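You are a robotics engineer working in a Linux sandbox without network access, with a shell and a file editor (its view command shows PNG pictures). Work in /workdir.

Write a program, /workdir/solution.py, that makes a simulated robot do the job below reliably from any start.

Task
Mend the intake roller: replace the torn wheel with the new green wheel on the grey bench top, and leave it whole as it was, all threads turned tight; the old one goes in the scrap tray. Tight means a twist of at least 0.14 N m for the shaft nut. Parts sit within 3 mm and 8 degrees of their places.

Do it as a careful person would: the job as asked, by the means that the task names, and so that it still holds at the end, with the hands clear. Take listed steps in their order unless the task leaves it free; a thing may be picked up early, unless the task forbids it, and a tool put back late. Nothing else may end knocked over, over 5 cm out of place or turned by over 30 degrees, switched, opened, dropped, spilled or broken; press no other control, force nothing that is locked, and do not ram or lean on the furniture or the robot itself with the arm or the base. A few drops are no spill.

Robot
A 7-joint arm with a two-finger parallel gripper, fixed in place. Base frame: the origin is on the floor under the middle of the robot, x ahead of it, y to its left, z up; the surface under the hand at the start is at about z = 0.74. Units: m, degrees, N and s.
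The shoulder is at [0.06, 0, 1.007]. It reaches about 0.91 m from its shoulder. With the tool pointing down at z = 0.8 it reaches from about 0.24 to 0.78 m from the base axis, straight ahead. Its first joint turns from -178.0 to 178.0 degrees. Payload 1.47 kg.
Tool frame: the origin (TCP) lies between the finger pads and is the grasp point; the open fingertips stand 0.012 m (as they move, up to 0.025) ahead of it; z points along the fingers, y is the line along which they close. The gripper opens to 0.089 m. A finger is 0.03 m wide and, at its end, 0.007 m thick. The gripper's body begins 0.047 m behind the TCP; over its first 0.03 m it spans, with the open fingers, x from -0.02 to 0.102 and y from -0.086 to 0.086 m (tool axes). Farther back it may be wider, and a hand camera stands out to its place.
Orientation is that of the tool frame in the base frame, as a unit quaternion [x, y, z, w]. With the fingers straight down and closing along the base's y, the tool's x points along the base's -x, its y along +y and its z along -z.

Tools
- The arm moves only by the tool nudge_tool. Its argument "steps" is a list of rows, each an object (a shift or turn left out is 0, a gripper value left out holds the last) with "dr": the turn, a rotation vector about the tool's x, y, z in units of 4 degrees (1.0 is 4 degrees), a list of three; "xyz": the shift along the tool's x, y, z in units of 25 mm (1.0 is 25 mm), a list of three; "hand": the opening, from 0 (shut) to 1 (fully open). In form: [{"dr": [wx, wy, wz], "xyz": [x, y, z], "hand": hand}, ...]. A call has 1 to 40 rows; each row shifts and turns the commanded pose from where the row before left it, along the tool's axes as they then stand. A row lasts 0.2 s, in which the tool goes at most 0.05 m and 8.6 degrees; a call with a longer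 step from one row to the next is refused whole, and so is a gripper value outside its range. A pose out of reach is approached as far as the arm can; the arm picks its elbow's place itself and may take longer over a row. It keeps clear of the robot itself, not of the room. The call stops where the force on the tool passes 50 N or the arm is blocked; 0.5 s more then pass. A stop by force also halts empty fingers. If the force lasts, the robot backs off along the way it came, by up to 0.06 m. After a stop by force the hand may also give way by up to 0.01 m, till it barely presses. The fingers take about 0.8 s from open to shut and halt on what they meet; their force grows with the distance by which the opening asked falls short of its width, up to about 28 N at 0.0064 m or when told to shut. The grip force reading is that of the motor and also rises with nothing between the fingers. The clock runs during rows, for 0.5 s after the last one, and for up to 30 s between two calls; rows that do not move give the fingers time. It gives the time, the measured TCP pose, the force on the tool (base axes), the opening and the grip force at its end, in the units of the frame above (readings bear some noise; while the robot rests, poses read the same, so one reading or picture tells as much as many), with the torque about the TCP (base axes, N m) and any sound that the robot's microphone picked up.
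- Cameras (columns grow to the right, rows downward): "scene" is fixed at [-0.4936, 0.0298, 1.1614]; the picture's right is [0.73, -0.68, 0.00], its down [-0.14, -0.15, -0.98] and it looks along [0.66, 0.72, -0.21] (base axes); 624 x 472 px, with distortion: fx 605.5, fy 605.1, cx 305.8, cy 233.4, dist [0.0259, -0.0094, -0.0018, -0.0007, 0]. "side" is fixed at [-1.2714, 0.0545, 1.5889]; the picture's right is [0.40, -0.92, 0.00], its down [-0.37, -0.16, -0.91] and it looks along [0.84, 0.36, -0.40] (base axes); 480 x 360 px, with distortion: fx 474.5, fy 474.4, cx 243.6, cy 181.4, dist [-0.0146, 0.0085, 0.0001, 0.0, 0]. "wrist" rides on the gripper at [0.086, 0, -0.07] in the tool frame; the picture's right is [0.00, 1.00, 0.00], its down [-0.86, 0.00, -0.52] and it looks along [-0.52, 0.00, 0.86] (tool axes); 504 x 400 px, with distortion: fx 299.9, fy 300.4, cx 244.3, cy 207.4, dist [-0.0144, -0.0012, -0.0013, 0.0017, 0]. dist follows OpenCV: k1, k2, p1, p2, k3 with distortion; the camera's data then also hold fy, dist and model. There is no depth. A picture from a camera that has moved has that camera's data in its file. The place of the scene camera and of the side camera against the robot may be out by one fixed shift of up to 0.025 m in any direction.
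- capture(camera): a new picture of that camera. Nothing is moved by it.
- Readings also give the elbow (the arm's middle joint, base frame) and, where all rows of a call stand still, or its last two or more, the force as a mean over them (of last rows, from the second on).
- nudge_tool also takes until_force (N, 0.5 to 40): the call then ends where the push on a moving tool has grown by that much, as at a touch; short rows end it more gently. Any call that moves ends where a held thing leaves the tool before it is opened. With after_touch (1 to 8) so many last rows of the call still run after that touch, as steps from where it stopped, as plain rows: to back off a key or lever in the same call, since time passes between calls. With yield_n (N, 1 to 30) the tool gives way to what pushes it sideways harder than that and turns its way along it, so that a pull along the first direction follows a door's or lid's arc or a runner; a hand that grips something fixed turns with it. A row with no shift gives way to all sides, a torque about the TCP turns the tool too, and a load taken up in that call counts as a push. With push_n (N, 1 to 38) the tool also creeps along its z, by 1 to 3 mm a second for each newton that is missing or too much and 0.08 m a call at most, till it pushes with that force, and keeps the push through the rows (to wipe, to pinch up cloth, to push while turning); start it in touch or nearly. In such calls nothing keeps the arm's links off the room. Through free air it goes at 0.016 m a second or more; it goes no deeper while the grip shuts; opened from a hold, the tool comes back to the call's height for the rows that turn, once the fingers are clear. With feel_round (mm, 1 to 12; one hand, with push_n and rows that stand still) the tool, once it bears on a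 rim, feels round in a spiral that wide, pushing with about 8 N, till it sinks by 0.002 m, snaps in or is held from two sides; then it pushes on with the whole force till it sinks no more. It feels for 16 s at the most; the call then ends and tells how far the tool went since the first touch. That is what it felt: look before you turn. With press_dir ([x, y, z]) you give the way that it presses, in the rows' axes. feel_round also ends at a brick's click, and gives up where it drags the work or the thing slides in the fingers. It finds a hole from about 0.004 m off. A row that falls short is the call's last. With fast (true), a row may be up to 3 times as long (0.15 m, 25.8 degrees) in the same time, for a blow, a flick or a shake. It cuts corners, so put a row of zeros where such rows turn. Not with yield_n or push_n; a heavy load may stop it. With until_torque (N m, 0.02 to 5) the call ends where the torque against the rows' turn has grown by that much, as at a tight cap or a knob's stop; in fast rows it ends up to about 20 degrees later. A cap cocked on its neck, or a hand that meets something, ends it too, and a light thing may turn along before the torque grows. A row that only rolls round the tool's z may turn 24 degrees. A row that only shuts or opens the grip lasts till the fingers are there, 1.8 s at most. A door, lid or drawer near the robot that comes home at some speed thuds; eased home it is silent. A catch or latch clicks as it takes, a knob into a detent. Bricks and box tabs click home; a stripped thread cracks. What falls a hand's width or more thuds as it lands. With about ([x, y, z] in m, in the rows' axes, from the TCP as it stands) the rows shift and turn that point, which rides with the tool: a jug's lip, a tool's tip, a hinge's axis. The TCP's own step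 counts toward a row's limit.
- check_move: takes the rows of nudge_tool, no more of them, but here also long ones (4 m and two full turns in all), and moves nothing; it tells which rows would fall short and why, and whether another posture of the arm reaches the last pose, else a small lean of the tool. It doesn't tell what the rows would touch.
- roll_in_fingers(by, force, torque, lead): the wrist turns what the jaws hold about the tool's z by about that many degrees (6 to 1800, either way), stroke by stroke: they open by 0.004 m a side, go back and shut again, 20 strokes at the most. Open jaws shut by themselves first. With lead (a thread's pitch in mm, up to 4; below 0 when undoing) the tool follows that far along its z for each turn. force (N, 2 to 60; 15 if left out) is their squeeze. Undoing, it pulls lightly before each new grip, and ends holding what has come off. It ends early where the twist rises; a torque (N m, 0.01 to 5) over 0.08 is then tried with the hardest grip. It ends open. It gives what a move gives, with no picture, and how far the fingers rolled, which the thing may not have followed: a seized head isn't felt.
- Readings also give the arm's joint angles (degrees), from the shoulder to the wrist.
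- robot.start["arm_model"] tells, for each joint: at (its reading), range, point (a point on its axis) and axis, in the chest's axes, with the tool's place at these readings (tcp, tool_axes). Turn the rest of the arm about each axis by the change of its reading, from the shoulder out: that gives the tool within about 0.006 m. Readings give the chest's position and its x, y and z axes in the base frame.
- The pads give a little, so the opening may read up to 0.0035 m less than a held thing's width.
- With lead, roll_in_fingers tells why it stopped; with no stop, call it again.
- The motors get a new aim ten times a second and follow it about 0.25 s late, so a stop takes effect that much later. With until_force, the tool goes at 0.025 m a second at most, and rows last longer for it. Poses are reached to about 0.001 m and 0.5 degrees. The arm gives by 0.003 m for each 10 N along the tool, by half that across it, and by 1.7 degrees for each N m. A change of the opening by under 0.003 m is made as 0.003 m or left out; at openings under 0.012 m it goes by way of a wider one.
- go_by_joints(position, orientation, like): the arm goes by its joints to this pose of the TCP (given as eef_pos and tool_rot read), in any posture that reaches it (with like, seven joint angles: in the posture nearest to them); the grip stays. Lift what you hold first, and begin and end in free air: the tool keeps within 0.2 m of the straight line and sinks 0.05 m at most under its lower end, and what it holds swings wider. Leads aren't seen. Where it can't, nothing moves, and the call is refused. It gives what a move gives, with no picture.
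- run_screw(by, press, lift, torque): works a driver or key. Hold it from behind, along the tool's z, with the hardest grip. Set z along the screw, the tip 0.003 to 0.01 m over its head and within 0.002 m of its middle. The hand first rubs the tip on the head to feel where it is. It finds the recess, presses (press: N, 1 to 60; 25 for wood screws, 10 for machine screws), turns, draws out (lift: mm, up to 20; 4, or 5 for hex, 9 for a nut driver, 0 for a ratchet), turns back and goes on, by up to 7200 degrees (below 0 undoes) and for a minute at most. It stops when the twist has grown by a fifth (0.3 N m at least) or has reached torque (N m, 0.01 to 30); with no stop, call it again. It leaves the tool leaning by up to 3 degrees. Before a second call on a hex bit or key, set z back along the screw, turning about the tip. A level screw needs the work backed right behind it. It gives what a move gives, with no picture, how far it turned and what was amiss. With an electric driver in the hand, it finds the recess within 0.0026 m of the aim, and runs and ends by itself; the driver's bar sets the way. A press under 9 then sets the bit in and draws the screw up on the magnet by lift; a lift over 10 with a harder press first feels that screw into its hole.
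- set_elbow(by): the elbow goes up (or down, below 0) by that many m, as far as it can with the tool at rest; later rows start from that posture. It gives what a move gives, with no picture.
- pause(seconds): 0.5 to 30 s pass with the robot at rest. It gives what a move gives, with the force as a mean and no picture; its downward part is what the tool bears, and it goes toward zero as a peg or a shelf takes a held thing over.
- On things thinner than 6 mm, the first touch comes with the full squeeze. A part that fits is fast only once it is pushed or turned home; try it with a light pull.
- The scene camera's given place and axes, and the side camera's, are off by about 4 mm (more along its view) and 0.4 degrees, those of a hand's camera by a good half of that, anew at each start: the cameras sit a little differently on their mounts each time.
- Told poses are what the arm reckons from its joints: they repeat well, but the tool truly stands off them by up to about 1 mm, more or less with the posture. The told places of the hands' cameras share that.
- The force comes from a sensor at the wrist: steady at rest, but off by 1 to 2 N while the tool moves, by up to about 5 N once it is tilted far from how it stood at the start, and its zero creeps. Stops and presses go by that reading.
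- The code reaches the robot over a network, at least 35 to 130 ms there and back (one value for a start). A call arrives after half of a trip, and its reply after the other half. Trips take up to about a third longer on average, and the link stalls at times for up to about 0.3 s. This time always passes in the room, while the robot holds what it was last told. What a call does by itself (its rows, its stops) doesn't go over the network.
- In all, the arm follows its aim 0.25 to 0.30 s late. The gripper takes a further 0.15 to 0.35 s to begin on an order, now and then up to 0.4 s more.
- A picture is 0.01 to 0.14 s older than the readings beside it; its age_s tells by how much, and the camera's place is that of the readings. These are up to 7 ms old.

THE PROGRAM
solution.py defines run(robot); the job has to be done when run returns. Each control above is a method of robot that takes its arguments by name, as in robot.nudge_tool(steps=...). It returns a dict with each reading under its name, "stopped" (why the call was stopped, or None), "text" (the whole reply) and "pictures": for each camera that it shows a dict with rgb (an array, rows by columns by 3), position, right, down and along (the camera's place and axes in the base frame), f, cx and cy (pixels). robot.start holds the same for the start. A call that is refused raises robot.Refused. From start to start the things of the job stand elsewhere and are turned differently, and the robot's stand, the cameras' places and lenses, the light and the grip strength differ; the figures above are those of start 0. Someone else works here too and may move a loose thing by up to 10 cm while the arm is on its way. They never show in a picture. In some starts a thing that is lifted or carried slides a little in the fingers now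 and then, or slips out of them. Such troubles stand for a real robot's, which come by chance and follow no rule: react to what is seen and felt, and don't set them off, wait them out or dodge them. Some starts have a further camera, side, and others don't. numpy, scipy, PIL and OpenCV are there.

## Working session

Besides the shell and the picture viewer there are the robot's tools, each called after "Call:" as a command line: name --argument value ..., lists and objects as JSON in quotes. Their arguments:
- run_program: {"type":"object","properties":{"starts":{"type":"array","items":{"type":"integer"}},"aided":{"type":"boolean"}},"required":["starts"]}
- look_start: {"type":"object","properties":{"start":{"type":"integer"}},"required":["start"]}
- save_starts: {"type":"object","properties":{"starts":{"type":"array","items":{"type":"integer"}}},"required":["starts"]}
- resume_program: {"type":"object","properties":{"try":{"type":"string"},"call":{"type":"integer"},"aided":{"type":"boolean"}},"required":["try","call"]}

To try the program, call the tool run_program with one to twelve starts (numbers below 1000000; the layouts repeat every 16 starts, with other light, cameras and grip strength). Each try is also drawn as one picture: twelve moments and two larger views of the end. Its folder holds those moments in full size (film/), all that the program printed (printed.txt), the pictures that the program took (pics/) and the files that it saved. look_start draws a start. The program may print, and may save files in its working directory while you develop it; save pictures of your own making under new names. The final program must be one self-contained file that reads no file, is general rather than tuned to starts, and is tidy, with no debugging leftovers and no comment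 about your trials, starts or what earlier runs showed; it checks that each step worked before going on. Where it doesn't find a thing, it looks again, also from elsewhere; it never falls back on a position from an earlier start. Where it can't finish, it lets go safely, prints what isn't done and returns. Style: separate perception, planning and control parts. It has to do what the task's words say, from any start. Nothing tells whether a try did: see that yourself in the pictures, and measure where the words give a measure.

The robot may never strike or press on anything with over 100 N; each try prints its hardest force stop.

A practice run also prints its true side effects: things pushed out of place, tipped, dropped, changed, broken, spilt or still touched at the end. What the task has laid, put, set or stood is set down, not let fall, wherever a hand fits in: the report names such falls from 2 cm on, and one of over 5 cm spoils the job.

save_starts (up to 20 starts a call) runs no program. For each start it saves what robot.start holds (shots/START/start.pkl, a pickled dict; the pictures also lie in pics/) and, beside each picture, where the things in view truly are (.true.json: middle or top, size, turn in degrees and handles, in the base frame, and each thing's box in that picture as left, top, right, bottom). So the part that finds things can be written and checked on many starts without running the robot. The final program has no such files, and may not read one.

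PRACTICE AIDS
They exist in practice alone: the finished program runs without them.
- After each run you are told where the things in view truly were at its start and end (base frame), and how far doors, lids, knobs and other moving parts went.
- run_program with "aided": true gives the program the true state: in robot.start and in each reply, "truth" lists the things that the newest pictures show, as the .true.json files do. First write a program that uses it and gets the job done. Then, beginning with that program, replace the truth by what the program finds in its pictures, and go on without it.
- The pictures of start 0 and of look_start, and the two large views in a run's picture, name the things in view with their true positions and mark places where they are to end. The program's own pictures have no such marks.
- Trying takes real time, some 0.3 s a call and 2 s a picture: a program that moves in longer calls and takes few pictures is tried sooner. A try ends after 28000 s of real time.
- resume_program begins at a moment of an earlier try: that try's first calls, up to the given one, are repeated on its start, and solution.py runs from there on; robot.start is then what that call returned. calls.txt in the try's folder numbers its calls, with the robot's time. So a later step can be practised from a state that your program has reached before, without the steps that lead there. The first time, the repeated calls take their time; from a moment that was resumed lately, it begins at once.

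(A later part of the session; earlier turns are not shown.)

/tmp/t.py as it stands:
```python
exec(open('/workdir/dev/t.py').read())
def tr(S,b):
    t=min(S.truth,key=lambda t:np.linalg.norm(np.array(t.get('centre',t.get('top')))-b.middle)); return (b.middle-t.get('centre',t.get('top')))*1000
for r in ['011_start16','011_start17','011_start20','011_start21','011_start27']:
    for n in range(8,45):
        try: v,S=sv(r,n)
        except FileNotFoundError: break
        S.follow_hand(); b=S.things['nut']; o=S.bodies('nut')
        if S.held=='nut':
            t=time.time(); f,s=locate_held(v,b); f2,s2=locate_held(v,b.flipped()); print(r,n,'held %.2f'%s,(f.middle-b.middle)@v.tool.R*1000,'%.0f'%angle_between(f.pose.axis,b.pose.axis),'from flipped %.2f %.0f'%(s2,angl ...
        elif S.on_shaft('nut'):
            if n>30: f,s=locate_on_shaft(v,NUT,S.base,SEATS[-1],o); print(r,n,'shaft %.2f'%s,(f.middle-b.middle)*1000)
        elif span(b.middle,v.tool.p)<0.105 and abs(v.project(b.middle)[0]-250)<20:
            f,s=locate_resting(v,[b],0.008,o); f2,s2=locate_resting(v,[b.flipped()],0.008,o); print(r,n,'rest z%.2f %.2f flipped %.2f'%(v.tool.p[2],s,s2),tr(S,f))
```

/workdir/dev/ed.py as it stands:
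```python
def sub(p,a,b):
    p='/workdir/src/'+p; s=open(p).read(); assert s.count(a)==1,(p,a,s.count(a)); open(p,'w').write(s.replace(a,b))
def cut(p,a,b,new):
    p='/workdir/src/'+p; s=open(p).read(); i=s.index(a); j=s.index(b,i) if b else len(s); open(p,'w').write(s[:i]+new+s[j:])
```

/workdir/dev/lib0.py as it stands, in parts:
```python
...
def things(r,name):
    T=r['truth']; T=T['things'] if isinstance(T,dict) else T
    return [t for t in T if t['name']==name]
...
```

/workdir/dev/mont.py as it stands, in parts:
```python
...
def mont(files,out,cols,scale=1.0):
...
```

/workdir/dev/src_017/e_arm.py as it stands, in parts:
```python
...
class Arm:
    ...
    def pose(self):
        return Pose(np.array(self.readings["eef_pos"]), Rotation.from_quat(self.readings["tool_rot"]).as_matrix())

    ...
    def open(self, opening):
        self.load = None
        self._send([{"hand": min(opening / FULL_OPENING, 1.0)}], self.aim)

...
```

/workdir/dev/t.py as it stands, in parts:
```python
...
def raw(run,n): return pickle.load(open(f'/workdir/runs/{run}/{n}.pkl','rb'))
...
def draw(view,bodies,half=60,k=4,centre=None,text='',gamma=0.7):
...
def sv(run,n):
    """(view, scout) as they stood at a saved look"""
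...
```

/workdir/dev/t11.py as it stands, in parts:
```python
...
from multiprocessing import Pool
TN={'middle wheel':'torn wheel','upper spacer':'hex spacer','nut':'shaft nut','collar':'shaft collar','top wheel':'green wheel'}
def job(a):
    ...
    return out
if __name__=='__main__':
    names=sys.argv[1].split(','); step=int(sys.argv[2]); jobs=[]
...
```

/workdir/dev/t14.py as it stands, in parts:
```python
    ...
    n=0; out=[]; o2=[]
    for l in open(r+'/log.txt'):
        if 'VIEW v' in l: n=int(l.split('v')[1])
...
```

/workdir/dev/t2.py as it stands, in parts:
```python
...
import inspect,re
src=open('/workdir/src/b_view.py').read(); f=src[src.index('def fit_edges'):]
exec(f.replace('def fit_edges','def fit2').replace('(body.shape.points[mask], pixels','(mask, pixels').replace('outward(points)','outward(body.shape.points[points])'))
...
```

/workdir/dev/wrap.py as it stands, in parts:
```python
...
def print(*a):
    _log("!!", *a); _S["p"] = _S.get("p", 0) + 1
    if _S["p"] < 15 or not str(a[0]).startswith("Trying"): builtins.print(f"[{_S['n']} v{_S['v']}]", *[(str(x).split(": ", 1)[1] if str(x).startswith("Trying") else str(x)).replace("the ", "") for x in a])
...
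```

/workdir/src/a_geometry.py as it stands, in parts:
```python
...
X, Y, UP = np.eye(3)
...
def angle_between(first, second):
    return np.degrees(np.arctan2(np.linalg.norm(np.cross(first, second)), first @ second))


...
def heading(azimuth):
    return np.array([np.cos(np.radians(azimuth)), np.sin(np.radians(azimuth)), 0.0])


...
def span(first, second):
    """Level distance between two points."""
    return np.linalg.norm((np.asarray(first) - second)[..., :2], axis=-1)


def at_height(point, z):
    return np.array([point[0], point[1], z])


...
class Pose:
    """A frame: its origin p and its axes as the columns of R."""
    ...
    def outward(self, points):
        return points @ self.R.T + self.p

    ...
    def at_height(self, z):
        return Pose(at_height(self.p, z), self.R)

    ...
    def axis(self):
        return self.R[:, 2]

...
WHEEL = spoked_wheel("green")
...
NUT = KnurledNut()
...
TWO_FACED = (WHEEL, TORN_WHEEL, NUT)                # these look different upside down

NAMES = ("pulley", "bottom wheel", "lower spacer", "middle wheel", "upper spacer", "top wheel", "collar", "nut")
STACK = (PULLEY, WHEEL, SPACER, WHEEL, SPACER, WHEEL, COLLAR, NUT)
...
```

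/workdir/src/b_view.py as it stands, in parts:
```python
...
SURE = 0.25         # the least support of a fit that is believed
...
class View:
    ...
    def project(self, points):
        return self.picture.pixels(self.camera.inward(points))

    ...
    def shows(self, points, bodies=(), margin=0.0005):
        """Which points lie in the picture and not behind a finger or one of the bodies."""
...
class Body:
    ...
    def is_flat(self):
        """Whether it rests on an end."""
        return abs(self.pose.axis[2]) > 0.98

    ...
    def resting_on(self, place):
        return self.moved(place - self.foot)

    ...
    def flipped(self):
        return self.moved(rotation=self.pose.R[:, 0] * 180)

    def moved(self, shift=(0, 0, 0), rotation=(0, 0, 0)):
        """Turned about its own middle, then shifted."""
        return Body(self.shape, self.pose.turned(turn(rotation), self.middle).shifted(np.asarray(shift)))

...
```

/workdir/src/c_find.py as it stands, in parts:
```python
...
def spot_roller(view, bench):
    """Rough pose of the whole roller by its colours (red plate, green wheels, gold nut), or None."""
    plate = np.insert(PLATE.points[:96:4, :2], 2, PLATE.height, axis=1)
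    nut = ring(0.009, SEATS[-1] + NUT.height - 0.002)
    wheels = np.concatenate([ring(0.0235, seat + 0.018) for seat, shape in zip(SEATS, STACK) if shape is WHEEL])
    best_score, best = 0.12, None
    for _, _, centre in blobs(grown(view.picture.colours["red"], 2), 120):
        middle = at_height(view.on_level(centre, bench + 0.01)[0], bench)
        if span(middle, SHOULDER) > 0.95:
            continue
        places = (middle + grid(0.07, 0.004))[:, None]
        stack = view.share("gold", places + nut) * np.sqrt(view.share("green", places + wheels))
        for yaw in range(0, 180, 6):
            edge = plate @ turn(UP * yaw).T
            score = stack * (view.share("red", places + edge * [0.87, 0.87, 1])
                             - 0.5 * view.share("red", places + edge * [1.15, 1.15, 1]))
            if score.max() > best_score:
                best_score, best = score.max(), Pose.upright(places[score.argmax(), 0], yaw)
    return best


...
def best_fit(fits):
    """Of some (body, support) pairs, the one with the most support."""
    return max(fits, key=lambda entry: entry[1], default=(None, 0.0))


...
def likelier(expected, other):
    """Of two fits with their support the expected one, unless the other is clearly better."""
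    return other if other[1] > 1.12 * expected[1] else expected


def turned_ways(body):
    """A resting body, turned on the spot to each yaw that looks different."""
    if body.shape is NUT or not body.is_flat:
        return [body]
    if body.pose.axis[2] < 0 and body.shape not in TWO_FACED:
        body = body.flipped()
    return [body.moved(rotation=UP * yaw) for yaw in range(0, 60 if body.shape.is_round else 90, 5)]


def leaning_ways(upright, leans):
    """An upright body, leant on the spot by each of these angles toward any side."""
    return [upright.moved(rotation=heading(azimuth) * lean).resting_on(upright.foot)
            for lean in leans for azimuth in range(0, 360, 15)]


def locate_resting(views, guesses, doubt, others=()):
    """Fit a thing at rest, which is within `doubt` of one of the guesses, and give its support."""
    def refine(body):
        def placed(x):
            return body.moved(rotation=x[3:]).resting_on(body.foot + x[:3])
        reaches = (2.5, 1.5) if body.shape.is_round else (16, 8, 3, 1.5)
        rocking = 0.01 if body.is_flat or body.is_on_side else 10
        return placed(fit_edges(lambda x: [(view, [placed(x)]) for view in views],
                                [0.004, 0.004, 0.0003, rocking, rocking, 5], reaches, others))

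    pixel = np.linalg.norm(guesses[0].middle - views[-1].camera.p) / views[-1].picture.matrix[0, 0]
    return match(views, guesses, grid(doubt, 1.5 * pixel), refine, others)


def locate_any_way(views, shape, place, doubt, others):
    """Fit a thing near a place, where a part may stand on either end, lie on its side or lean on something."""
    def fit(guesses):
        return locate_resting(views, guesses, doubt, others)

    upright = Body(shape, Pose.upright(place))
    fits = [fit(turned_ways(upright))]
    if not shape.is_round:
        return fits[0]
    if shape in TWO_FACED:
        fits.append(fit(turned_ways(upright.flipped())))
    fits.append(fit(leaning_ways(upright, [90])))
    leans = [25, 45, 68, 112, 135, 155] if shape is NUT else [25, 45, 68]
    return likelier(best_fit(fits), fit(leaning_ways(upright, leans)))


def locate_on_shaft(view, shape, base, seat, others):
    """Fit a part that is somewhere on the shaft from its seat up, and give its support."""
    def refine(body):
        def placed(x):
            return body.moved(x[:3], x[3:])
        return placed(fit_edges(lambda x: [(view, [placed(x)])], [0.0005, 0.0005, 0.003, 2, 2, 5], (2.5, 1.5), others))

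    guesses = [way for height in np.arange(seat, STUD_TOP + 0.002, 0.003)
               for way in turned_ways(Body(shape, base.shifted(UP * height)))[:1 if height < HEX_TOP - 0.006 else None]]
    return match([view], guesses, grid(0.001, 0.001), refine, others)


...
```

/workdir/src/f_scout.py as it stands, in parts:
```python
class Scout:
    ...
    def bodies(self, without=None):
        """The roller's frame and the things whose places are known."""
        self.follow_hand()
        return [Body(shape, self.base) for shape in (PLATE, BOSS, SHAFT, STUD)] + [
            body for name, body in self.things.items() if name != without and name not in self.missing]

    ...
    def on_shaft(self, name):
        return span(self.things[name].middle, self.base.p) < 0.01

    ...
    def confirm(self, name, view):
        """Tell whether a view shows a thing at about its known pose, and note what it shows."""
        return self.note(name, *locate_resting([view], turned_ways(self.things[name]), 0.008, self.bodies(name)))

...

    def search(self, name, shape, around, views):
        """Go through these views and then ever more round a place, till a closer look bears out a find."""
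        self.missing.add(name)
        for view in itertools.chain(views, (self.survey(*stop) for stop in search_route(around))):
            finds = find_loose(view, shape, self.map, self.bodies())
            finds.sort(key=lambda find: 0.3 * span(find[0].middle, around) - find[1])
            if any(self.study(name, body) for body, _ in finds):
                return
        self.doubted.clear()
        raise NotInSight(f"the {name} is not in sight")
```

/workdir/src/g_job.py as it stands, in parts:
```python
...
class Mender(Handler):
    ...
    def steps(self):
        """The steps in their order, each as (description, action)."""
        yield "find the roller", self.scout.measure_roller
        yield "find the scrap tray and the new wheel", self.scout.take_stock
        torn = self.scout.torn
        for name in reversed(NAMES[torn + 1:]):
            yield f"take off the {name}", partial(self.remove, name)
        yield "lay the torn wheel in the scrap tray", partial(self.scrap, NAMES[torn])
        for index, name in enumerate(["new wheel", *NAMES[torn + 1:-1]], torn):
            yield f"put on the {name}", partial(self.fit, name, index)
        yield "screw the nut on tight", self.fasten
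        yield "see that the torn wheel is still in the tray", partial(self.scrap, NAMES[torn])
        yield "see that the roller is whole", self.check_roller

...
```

```bash
cd /workdir; export OMP_NUM_THREADS=1; cat dev/t10.py; cat > dev/t15.py <<'E'
exec(open('/workdir/dev/t.py').read())
ims=[]
for run,n in eval(sys.argv[1]):
    v,S=sv(run,n); T=[t for t in S.truth if t['name']==sys.argv[2]][0]
    c=np.array(T['centre']); d=np.linalg.norm(c-v.camera.p); h=int(0.04*300/d)
    ims.append(draw(v,[],h,120/h,v.project(c),text=f"{run[-2:]}:{n} t{T.get('tilt')} z{c[2]}",gamma=0.6))
mont(ims,'/workdir/dev/z.png',5)
E
python dev/t15.py "[('017_start33',n) for n in (40,41,42,43,44,45,47,50,51,52,88,89,90,94,29,30,31,34,23,86)]" "torn wheel"
```

```text
exec(open('/workdir/dev/t.py').read())
ims=[]
L=eval(sys.argv[1])
for r,n,name,p in L:
    v,S=sv(f'016_start{r}' if isinstance(r,int) else r,n); name={'t':'middle wheel','s':'upper spacer','n':'nut'}[name]; S.missing.add(name); S.map.update(v,S.bodies()); p=np.array([*p,S.bench*1000])/1000
    b,s=locate_any_way([v],S.things[name].shape,p,0.006,S.bodies())
    ims.append(draw(v,[b],50,2.5,v.project(p),f'{r} {n} {name} {s:.2f}',1.0))
mont(ims,'/workdir/dev/z.png',6)
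```

View /workdir/dev/z.png

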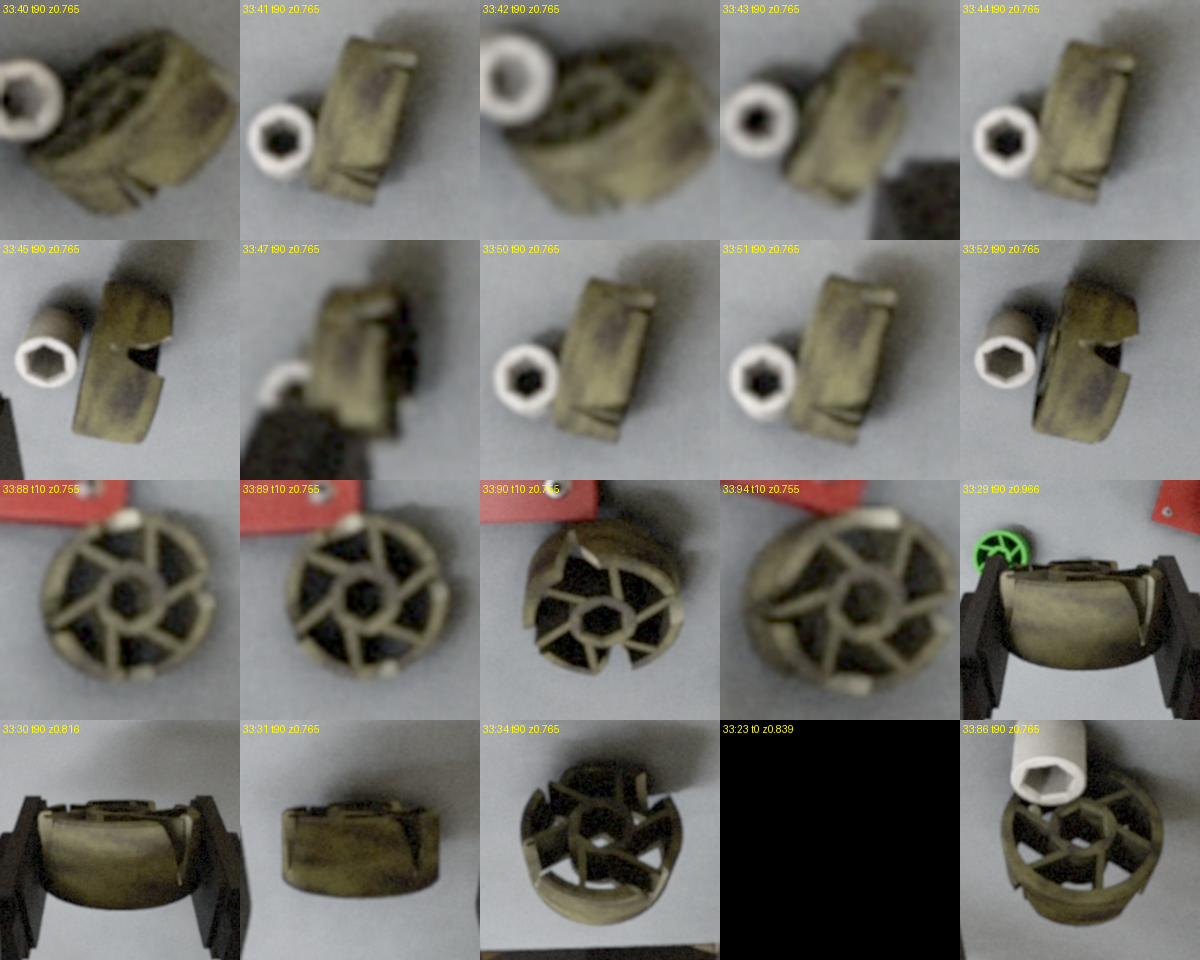

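```bash
cd /workdir; export OMP_NUM_THREADS=1; cat > dev/t16.py <<'E'
# two-view study on every distinct true resting state seen in the aided runs
exec(open('/workdir/dev/t.py').read())
from multiprocessing import Pool
TN={'middle wheel':'torn wheel','upper spacer':'hex spacer','nut':'shaft nut','collar':'shaft collar','top wheel':'green wheel','new wheel':'green wheel'}
def cases():
    out=[]
    for r in sorted(glob.glob('/workdir/runs/0[1-9]*')):
        if os.path.basename(r)<'014' or not os.path.exists(r+'/log.txt'): continue
        name=None; seen=[]
        for l in open(r+'/log.txt'):
            if l.startswith('> study'): name=l[8:].strip(); vs=[]; p=None
            elif name and 'VIEW v' in l: vs.append(int(l.split('v')[1]))
            elif name and ' any_' in l and p is None and 'mid' in l: p=np.array(l.split('[')[1].split(']')[0].split(),float)/1000
            elif name and l.startswith('< study'):
                if name in TN and len(vs)==2 and vs[0]>9 and p is not None:
                    T=[t for t in raw(os.path.basename(r),f'v{vs[0]}')['truth'] or [] if t['name']==TN[name] and span(t['centre'],p)<0.025]
                    if T and not any(np.linalg.norm(np.array(T[0]['centre'])-q)<0.004 for q in seen):
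                        seen.append(np.array(T[0]['centre'])); out.append((os.path.basename(r),name,vs,T[0]))
                name=None
    return out
def job(a):
    run,name,vs,T=a; v0,S=sv(run,vs[0]); v1,_=sv(run,vs[1]); c=np.array(T['centre']); shape=S.things[name].shape if name in S.things else WHEEL
    tl=np.radians(T['tilt']); foot=c[2]-(shape.height*abs(np.cos(tl))+shape.width*np.sin(tl))/2-S.bench
    fl=min([0,0.004,0.006,0.022],key=lambda f:abs(f-foot)) if shape is not NUT else 0
    rng=np.random.default_rng(vs[0]); p=at_height(c+rng.uniform(-0.004,0.004,3),S.bench+fl); d=max(0.008,0.4*shape.radius); t0=time.time()
    b0,s0=locate_any_way([v0],shape,p,d,S.bodies(name)); b1,s1=locate_any_way([v0,v1],shape,b0.foot,d,S.bodies(name))
    txt=f"{run[1:3]}.{run[-2:]}:{vs[0]} {name[:6]} T{T['tilt']} | t{angle_between(b0.pose.axis,UP):.0f} s{s0:.2f} e{np.linalg.norm(b0.middle-c)*1000:.1f} | t{angle_between(b1.pose.axis,UP):.0f} s{s1:.2f} e{np.linalg.norm(b1.middle-c)*1000:.1f} {time.time()-t0:.0f}s"
    h=lambda v:int(1.6*shape.radius*300/np.linalg.norm(c-v.camera.p))+4
    return txt,[draw(v,[b1],h(v),75/h(v),v.project(c),txt[:10]) for v in (v0,v1)],np.linalg.norm(b1.middle-c),s1
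if __name__=='__main__':
    C=[c for c in cases() if c[3]['tilt'] not in (0,180) or len(sys.argv)>1]
    R=Pool(2).map(job,C,1)
    for r in R: print(r[0])
    mont(sum([r[1] for r in sorted(R,key=lambda r:r[3])[:20]],[]),'/workdir/dev/z.png',8)
E
time python dev/t16.py
```

```text
16.34:54 top wh T30 | t0 s0.36 e11.9 | t30 s0.42 e0.8 9s
16.35:14 nut T144 | t43 s0.47 e6.2 | t0 s0.29 e7.0 7s
16.38:44 nut T90 | t90 s0.38 e1.5 | t90 s0.33 e0.7 7s
17.33:26 middle T90 | t90 s0.43 e0.5 | t90 s0.41 e0.4 9s
17.33:44 middle T90 | t90 s0.38 e0.7 | t90 s0.28 e0.5 9s
17.33:89 middle T10 | t0 s0.34 e4.1 | t0 s0.19 e3.7 9s
17.39:68 nut T90 | t48 s0.28 e4.8 | t90 s0.47 e0.5 7s
real	0m32.215s
user	0m59.758s
sys	0m0.721s
```

```bash
cd /workdir/dev; export OMP_NUM_THREADS=1; cat > e7.py <<'E'
from ed import *
cut('c_find.py','def turned_ways(','def locate_resting(','''def turned_ways(body):
    """A body turned about its own axis in each way that looks different."""
    if body.shape is NUT:
        return [body]
    if body.pose.axis[2] < 0 and body.shape not in TWO_FACED:
        body = body.flipped()
    return [body.moved(rotation=body.pose.axis * angle) for angle in range(0, 60 if body.shape.is_round else 90, 5)]


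def leaning_ways(body, leans, step=15):
    """A body that rests on an end, leant on the spot by each of these angles toward any side."""
    return [body.moved(rotation=heading(azimuth) * lean).resting_on(body.foot)
            for lean in leans for azimuth in range(0, 360, step)]


''')
cut('c_find.py','def locate_any_way(','def locate_on_shaft(','''def locate_any_way(views, shape, place, doubt, others):
    """Fit a thing near a place, where a part may stand on either end, lie on its side or lean on something."""
    def fit(guesses, within=doubt):
        return locate_resting(views, guesses, within, others)

    def fit_turned(body, within):
        return best_fit(fit(turned_ways(way), within) for way in [body, body.flipped()][:1 + (shape in TWO_FACED)])

    def fit_leaning(guesses):
        rough = fit(guesses)
        return best_fit([rough, fit_turned(rough[0], 0.002)]) if rough[1] > SURE / 2 else rough

    upright = Body(shape, Pose.upright(place))
    flat = fit_turned(upright, doubt)
    if not shape.is_round:
        return flat
    on_side = fit_leaning(leaning_ways(upright, [90], 8))
    leaning = fit_leaning(leaning_ways(upright, [25, 45, 68, 112, 135, 155] if shape is NUT else [25, 45, 68]))
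    propped = fit(leaning_ways(flat[0] or upright, [13], 45))
    return likelier(best_fit([flat, on_side]), best_fit([leaning, propped]))


''')
sub('b_view.py','return abs(self.pose.axis[2]) > 0.98','return abs(self.pose.axis[2]) > 0.995')
E
python e7.py; grep -n "is_flat" ../src/*.py; cd ..; time python dev/t16.py all
```

```text
../src/b_view.py:169:    def is_flat(self):
../src/c_find.py:144:        rocking = 0.01 if body.is_flat or body.is_on_side else 10
../src/d_plan.py:120:        points = body.shape.points[~body.shape.mantle | (not body.is_flat)]
../src/d_plan.py:164:    if body.is_flat:
16.32:13 nut T0 | t0 s0.66 e1.0 | t0 s0.65 e1.0 9s
16.32:17 collar T0 | t0 s0.67 e0.9 | t0 s0.64 e0.9 6s
16.32:34 new wh T180 | t180 s0.51 e0.9 | t180 s0.59 e0.6 15s
16.33:35 top wh T0 | t0 s0.52 e1.0 | t0 s0.59 e0.9 15s
16.33:40 top wh T180 | t180 s0.51 e0.9 | t180 s0.58 e0.8 15s
16.33:44 top wh T0 | t0 s0.50 e0.9 | t0 s0.59 e0.8 15s
16.33:53 collar T180 | t0 s0.72 e0.6 | t0 s0.67 e0.7 6s
16.33:60 nut T180 | t0 s0.61 e1.3 | t180 s0.55 e1.0 9s
16.34:20 top wh T0 | t7 s0.59 e3.3 | t0 s0.61 e0.5 13s
16.34:28 middle T180 | t180 s0.48 e1.2 | t180 s0.53 e1.0 12s
16.34:46 top wh T0 | t11 s0.56 e4.9 | t0 s0.60 e1.1 15s
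16.34:50 top wh T0 | t0 s0.50 e0.8 | t0 s0.61 e0.6 15s
16.34:54 top wh T30 | t30 s0.50 e0.8 | t30 s0.57 e0.8 13s
16.35:14 nut T144 | t43 s0.47 e6.1 | t0 s0.30 e7.0 8s
16.35:18 collar T0 | t0 s0.65 e1.0 | t0 s0.64 e0.7 5s
16.35:22 top wh T0 | t0 s0.54 e0.3 | t0 s0.59 e0.6 11s
16.36:16 collar T0 | t0 s0.65 e0.7 | t0 s0.64 e0.5 5s
16.36:26 upper  T180 | t0 s0.68 e1.1 | t0 s0.57 e0.9 5s
16.37:16 collar T0 | t0 s0.65 e0.9 | t0 s0.67 e0.8 4s
16.37:22 top wh T0 | t0 s0.60 e0.8 | t0 s0.58 e1.2 10s
16.37:43 middle T0 | t0 s0.41 e1.1 | t0 s0.47 e1.1 10s
16.38:13 nut T0 | t0 s0.64 e0.4 | t0 s0.64 e0.6 6s
16.38:44 nut T90 | t90 s0.38 e1.4 | t90 s0.31 e0.8 6s
16.38:48 nut T180 | t0 s0.62 e0.3 | t180 s0.54 e0.9 6s
17.32:13 nut T0 | t0 s0.65 e0.8 | t0 s0.63 e0.9 6s
17.32:17 collar T0 | t0 s0.67 e0.8 | t0 s0.67 e0.6 4s
17.33:26 middle T90 | t90 s0.47 e0.5 | t90 s0.46 e1.0 10s
17.33:44 middle T90 | t90 s0.39 e0.6 | t90 s0.32 e0.9 9s
17.33:89 middle T10 | t11 s0.43 e1.0 | t11 s0.45 e1.0 9s
17.35:12 nut T0 | t0 s0.64 e0.6 | t0 s0.60 e0.7 6s
17.35:16 collar T0 | t0 s0.64 e0.7 | t0 s0.59 e0.4 4s
17.35:25 top wh T180 | t180 s0.56 e0.5 | t180 s0.61 e0.7 9s
17.36:16 collar T0 | t0 s0.64 e1.5 | t0 s0.65 e0.5 4s
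17.36:25 upper  T0 | t0 s0.68 e1.0 | t0 s0.53 e0.6 4s
17.36:30 middle T180 | t180 s0.45 e0.5 | t180 s0.53 e0.6 10s
17.36:50 nut T0 | t0 s0.71 e0.4 | t0 s0.57 e0.7 6s
17.39:26 middle T0 | t0 s0.40 e0.7 | t0 s0.42 e0.6 9s
17.39:34 new wh T0 | t0 s0.54 e0.7 | t0 s0.59 e1.0 10s
17.39:38 new wh T0 | t0 s0.54 e1.1 | t0 s0.60 e0.8 10s
17.39:42 new wh T0 | t0 s0.54 e1.2 | t0 s0.61 e1.1 10s
17.39:58 nut T180 | t0 s0.60 e0.4 | t180 s0.50 e0.9 6s
17.39:68 nut T90 | t48 s0.28 e4.8 | t90 s0.48 e0.8 6s
17.40:26 middle T0 | t0 s0.40 e0.8 | t0 s0.46 e1.1 9s
17.40:31 middle T0 | t0 s0.39 e1.2 | t0 s0.45 e1.1 9s
17.41:16 collar T180 | t0 s0.63 e0.7 | t0 s0.62 e0.3 4s
17.41:20 top wh T0 | t0 s0.55 e2.8 | t0 s0.61 e1.3 10s
17.41:28 middle T0 | t0 s0.42 e1.2 | t0 s0.44 e0.8 9s
17.41:43 top wh T180 | t180 s0.53 e1.3 | t180 s0.59 e0.9 10s
17.42:19 top wh T180 | t180 s0.53 e1.0 | t180 s0.57 e1.2 11s
17.42:27 middle T0 | t0 s0.41 e2.0 | t0 s0.45 e1.7 10s
17.42:41 top wh T180 | t180 s0.53 e2.3 | t180 s0.56 e1.8 11s
17.42:50 top wh T0 | t0 s0.52 e1.5 | t0 s0.61 e1.4 11s
17.42:55 top wh T0 | t0 s0.52 e2.2 | t0 s0.59 e2.0 11s
17.43:13 nut T0 | t0 s0.64 e1.1 | t0 s0.54 e0.7 6s
17.43:20 top wh T180 | t180 s0.57 e1.2 | t180 s0.62 e0.9 11s
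17.43:31 new wh T0 | t0 s0.56 e0.4 | t0 s0.59 e0.9 11s
17.43:35 new wh T180 | t180 s0.56 e0.4 | t180 s0.61 e0.4 11s
17.43:44 new wh T0 | t0 s0.51 e1.4 | t0 s0.57 e1.0 11s
17.44:18 collar T180 | t0 s0.71 e0.5 | t0 s0.63 e0.6 4s
17.44:25 upper  T0 | t0 s0.68 e0.9 | t0 s0.56 e0.9 4s
17.44:30 middle T0 | t0 s0.38 e0.3 | t0 s0.44 e0.5 9s
real	4m43.547s
user	9m10.067s
sys	0m4.838s
```

View /workdir/dev/z.png

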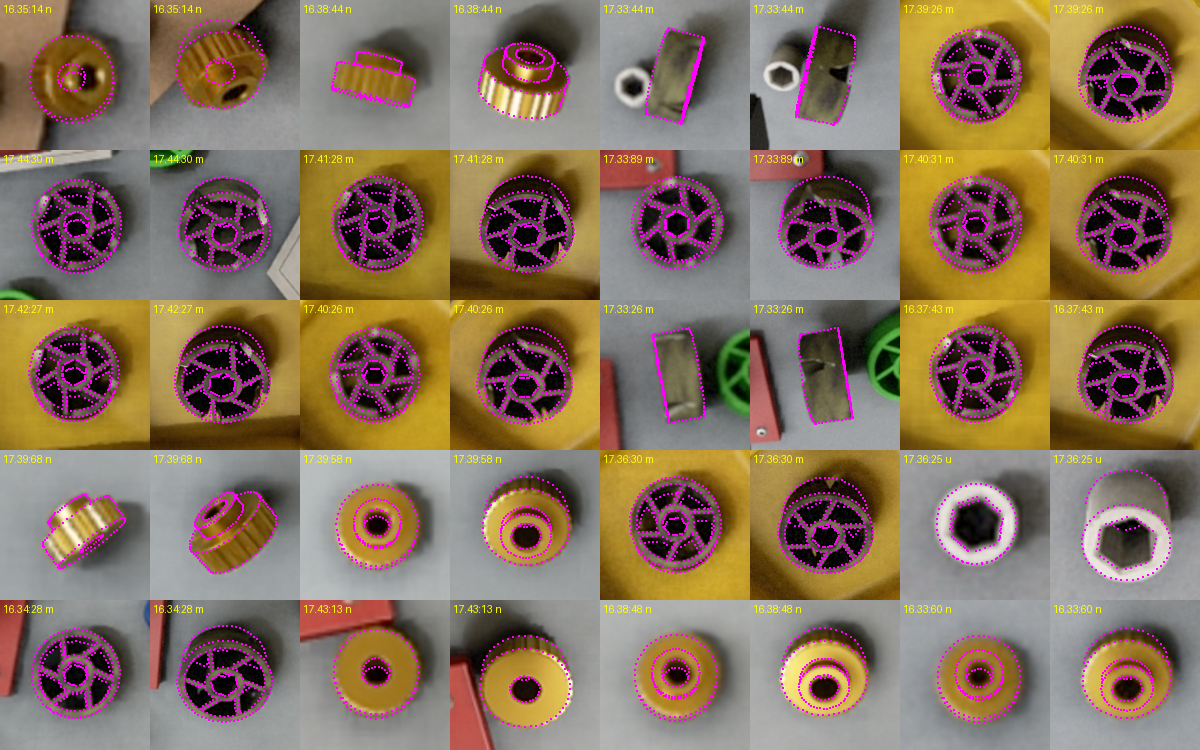

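```bash
cd /workdir/dev; export OMP_NUM_THREADS=1; cat > e7.py <<'E'
from ed import *
sub('d_plan.py','''    if body.is_flat:
        grips''','''    if abs(body.pose.axis[2]) > 0.95:
        grips''')
sub('f_scout.py','''    def search(self, name''','''    def review(self, view):
        """Check the loose parts that a view should show in full: a falling part may have knocked them away."""
        for name, body in self.things.items():
            if body.shape.is_round and name not in self.missing and name != self.held and not self.on_shaft(name):
                if view.shows(body.pose.outward(body.shape.points), self.bodies(name)).mean() > 0.9:
                    self.confirm(name, view)

    def search(self, name''')
sub('f_scout.py','''            finds = find_loose''','''            self.review(view)
            finds = find_loose''')
E
python e7.py; cd ..; echo '_INJ.update(rate=1.1, left=4, salt=1)' > dev/inj.py; sh dev/mk.sh dev dev/inj.py;  sh dev/L.sh 017_start36 405 425 150
```

```text
1977 solution.py
#406 t672.3 n1 [660.1 181.2 923. ] [-4.7 31.6] F [0.1 0.2 0.4] Tz -0.03 op 35.7 0.1 
#407 t674.1 n6 [660.6 181.2 973. ] [-4.6 31.6] F [-0.1 0.2 -0.2] Tz -0.03 op 35.7 0.0 
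> fasten
> find nut
#408 t676.3 n8 [442.3 200.8 969.8] [-0.3 31.2] F [-0.3 0.1 0.0] Tz -0.03 op 35.7 0.0 
 VIEW v47
 rest NUT mid [531.2 248. 747.4] yaw -134 tilt 0 s0.64 TRUE shaft nut d [ 0.2 -0. 0.4] dyaw -19.9 tilt 0
> pick_up nut
#412 t680.0 n1 [442.5 200.8 969.9] [ 0.2 31. ] F [-0.4 0.2 0.2] Tz -0.04 op 43.7 0.0 
#413 t681.6 n5 [531.7 247.7 969.8] [ 0.2 -0.1] F [0.0 -0.2 0.2] Tz -0.02 op 43.7 0.1 
#414 t683.4 n6 [531.2 248.2 818. ] [ 0.1 -0.1] F [-0.1 0.4 0.3] Tz -0.01 op 43.7 0.1 
 VIEW v48
 rest NUT mid [530.9 247.5 747.5] yaw -134 tilt 0 s0.58 TRUE shaft nut d [-0.1 -0.5 0.5] dyaw -19.9 tilt 0
#417 t687.8 n13 f5 [530.8 248.1 768. ] [ 0.1 -0.1] F [-0.4 0.3 0.2] Tz 0.0 op 43.7 0.1 
#418 t689.0 n1 [530.8 247.8 767.7] [ 0.1 -0.1] F [-0.1 0.1 0.2] Tz 0.0 op 15.7 0.0 
!! Trying to screw the nut on tight: the fingers did not close on the nut.
> back_off
#420 t691.4 n1 [530.8 247.8 767.7] [ 0.1 -0.1] F [0.0 0.2 0.2] Tz -0.01 op 19.6 0.2 
#421 t700.0 n40 f12 [530.8 248.1 963.6] [ 0.1 -0. ] F [0.1 -0.1 0.2] Tz -0.02 op 19.6 0.1 
#422 t700.8 n1 f12 [531. 248.1 968.9] [ 0.1 -0. ] F [0.0 0.0 -0.2] Tz -0.02 op 19.6 0.0 
> fasten
> find nut
#423 t702.6 n5 [442.4 200.4 968.8] [ 0.1 31.2] F [-0.1 0.4 0.2] Tz -0.04 op 19.6 0.0 
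 VIEW v49
> search nut
 any_ NUT mid [471.3 200.4 747.3] yaw 0 tilt 0 s0.71 TRUE shaft nut d [-0.7 0.4 0.3] dyaw -6.0 tilt 0
> study nut
```

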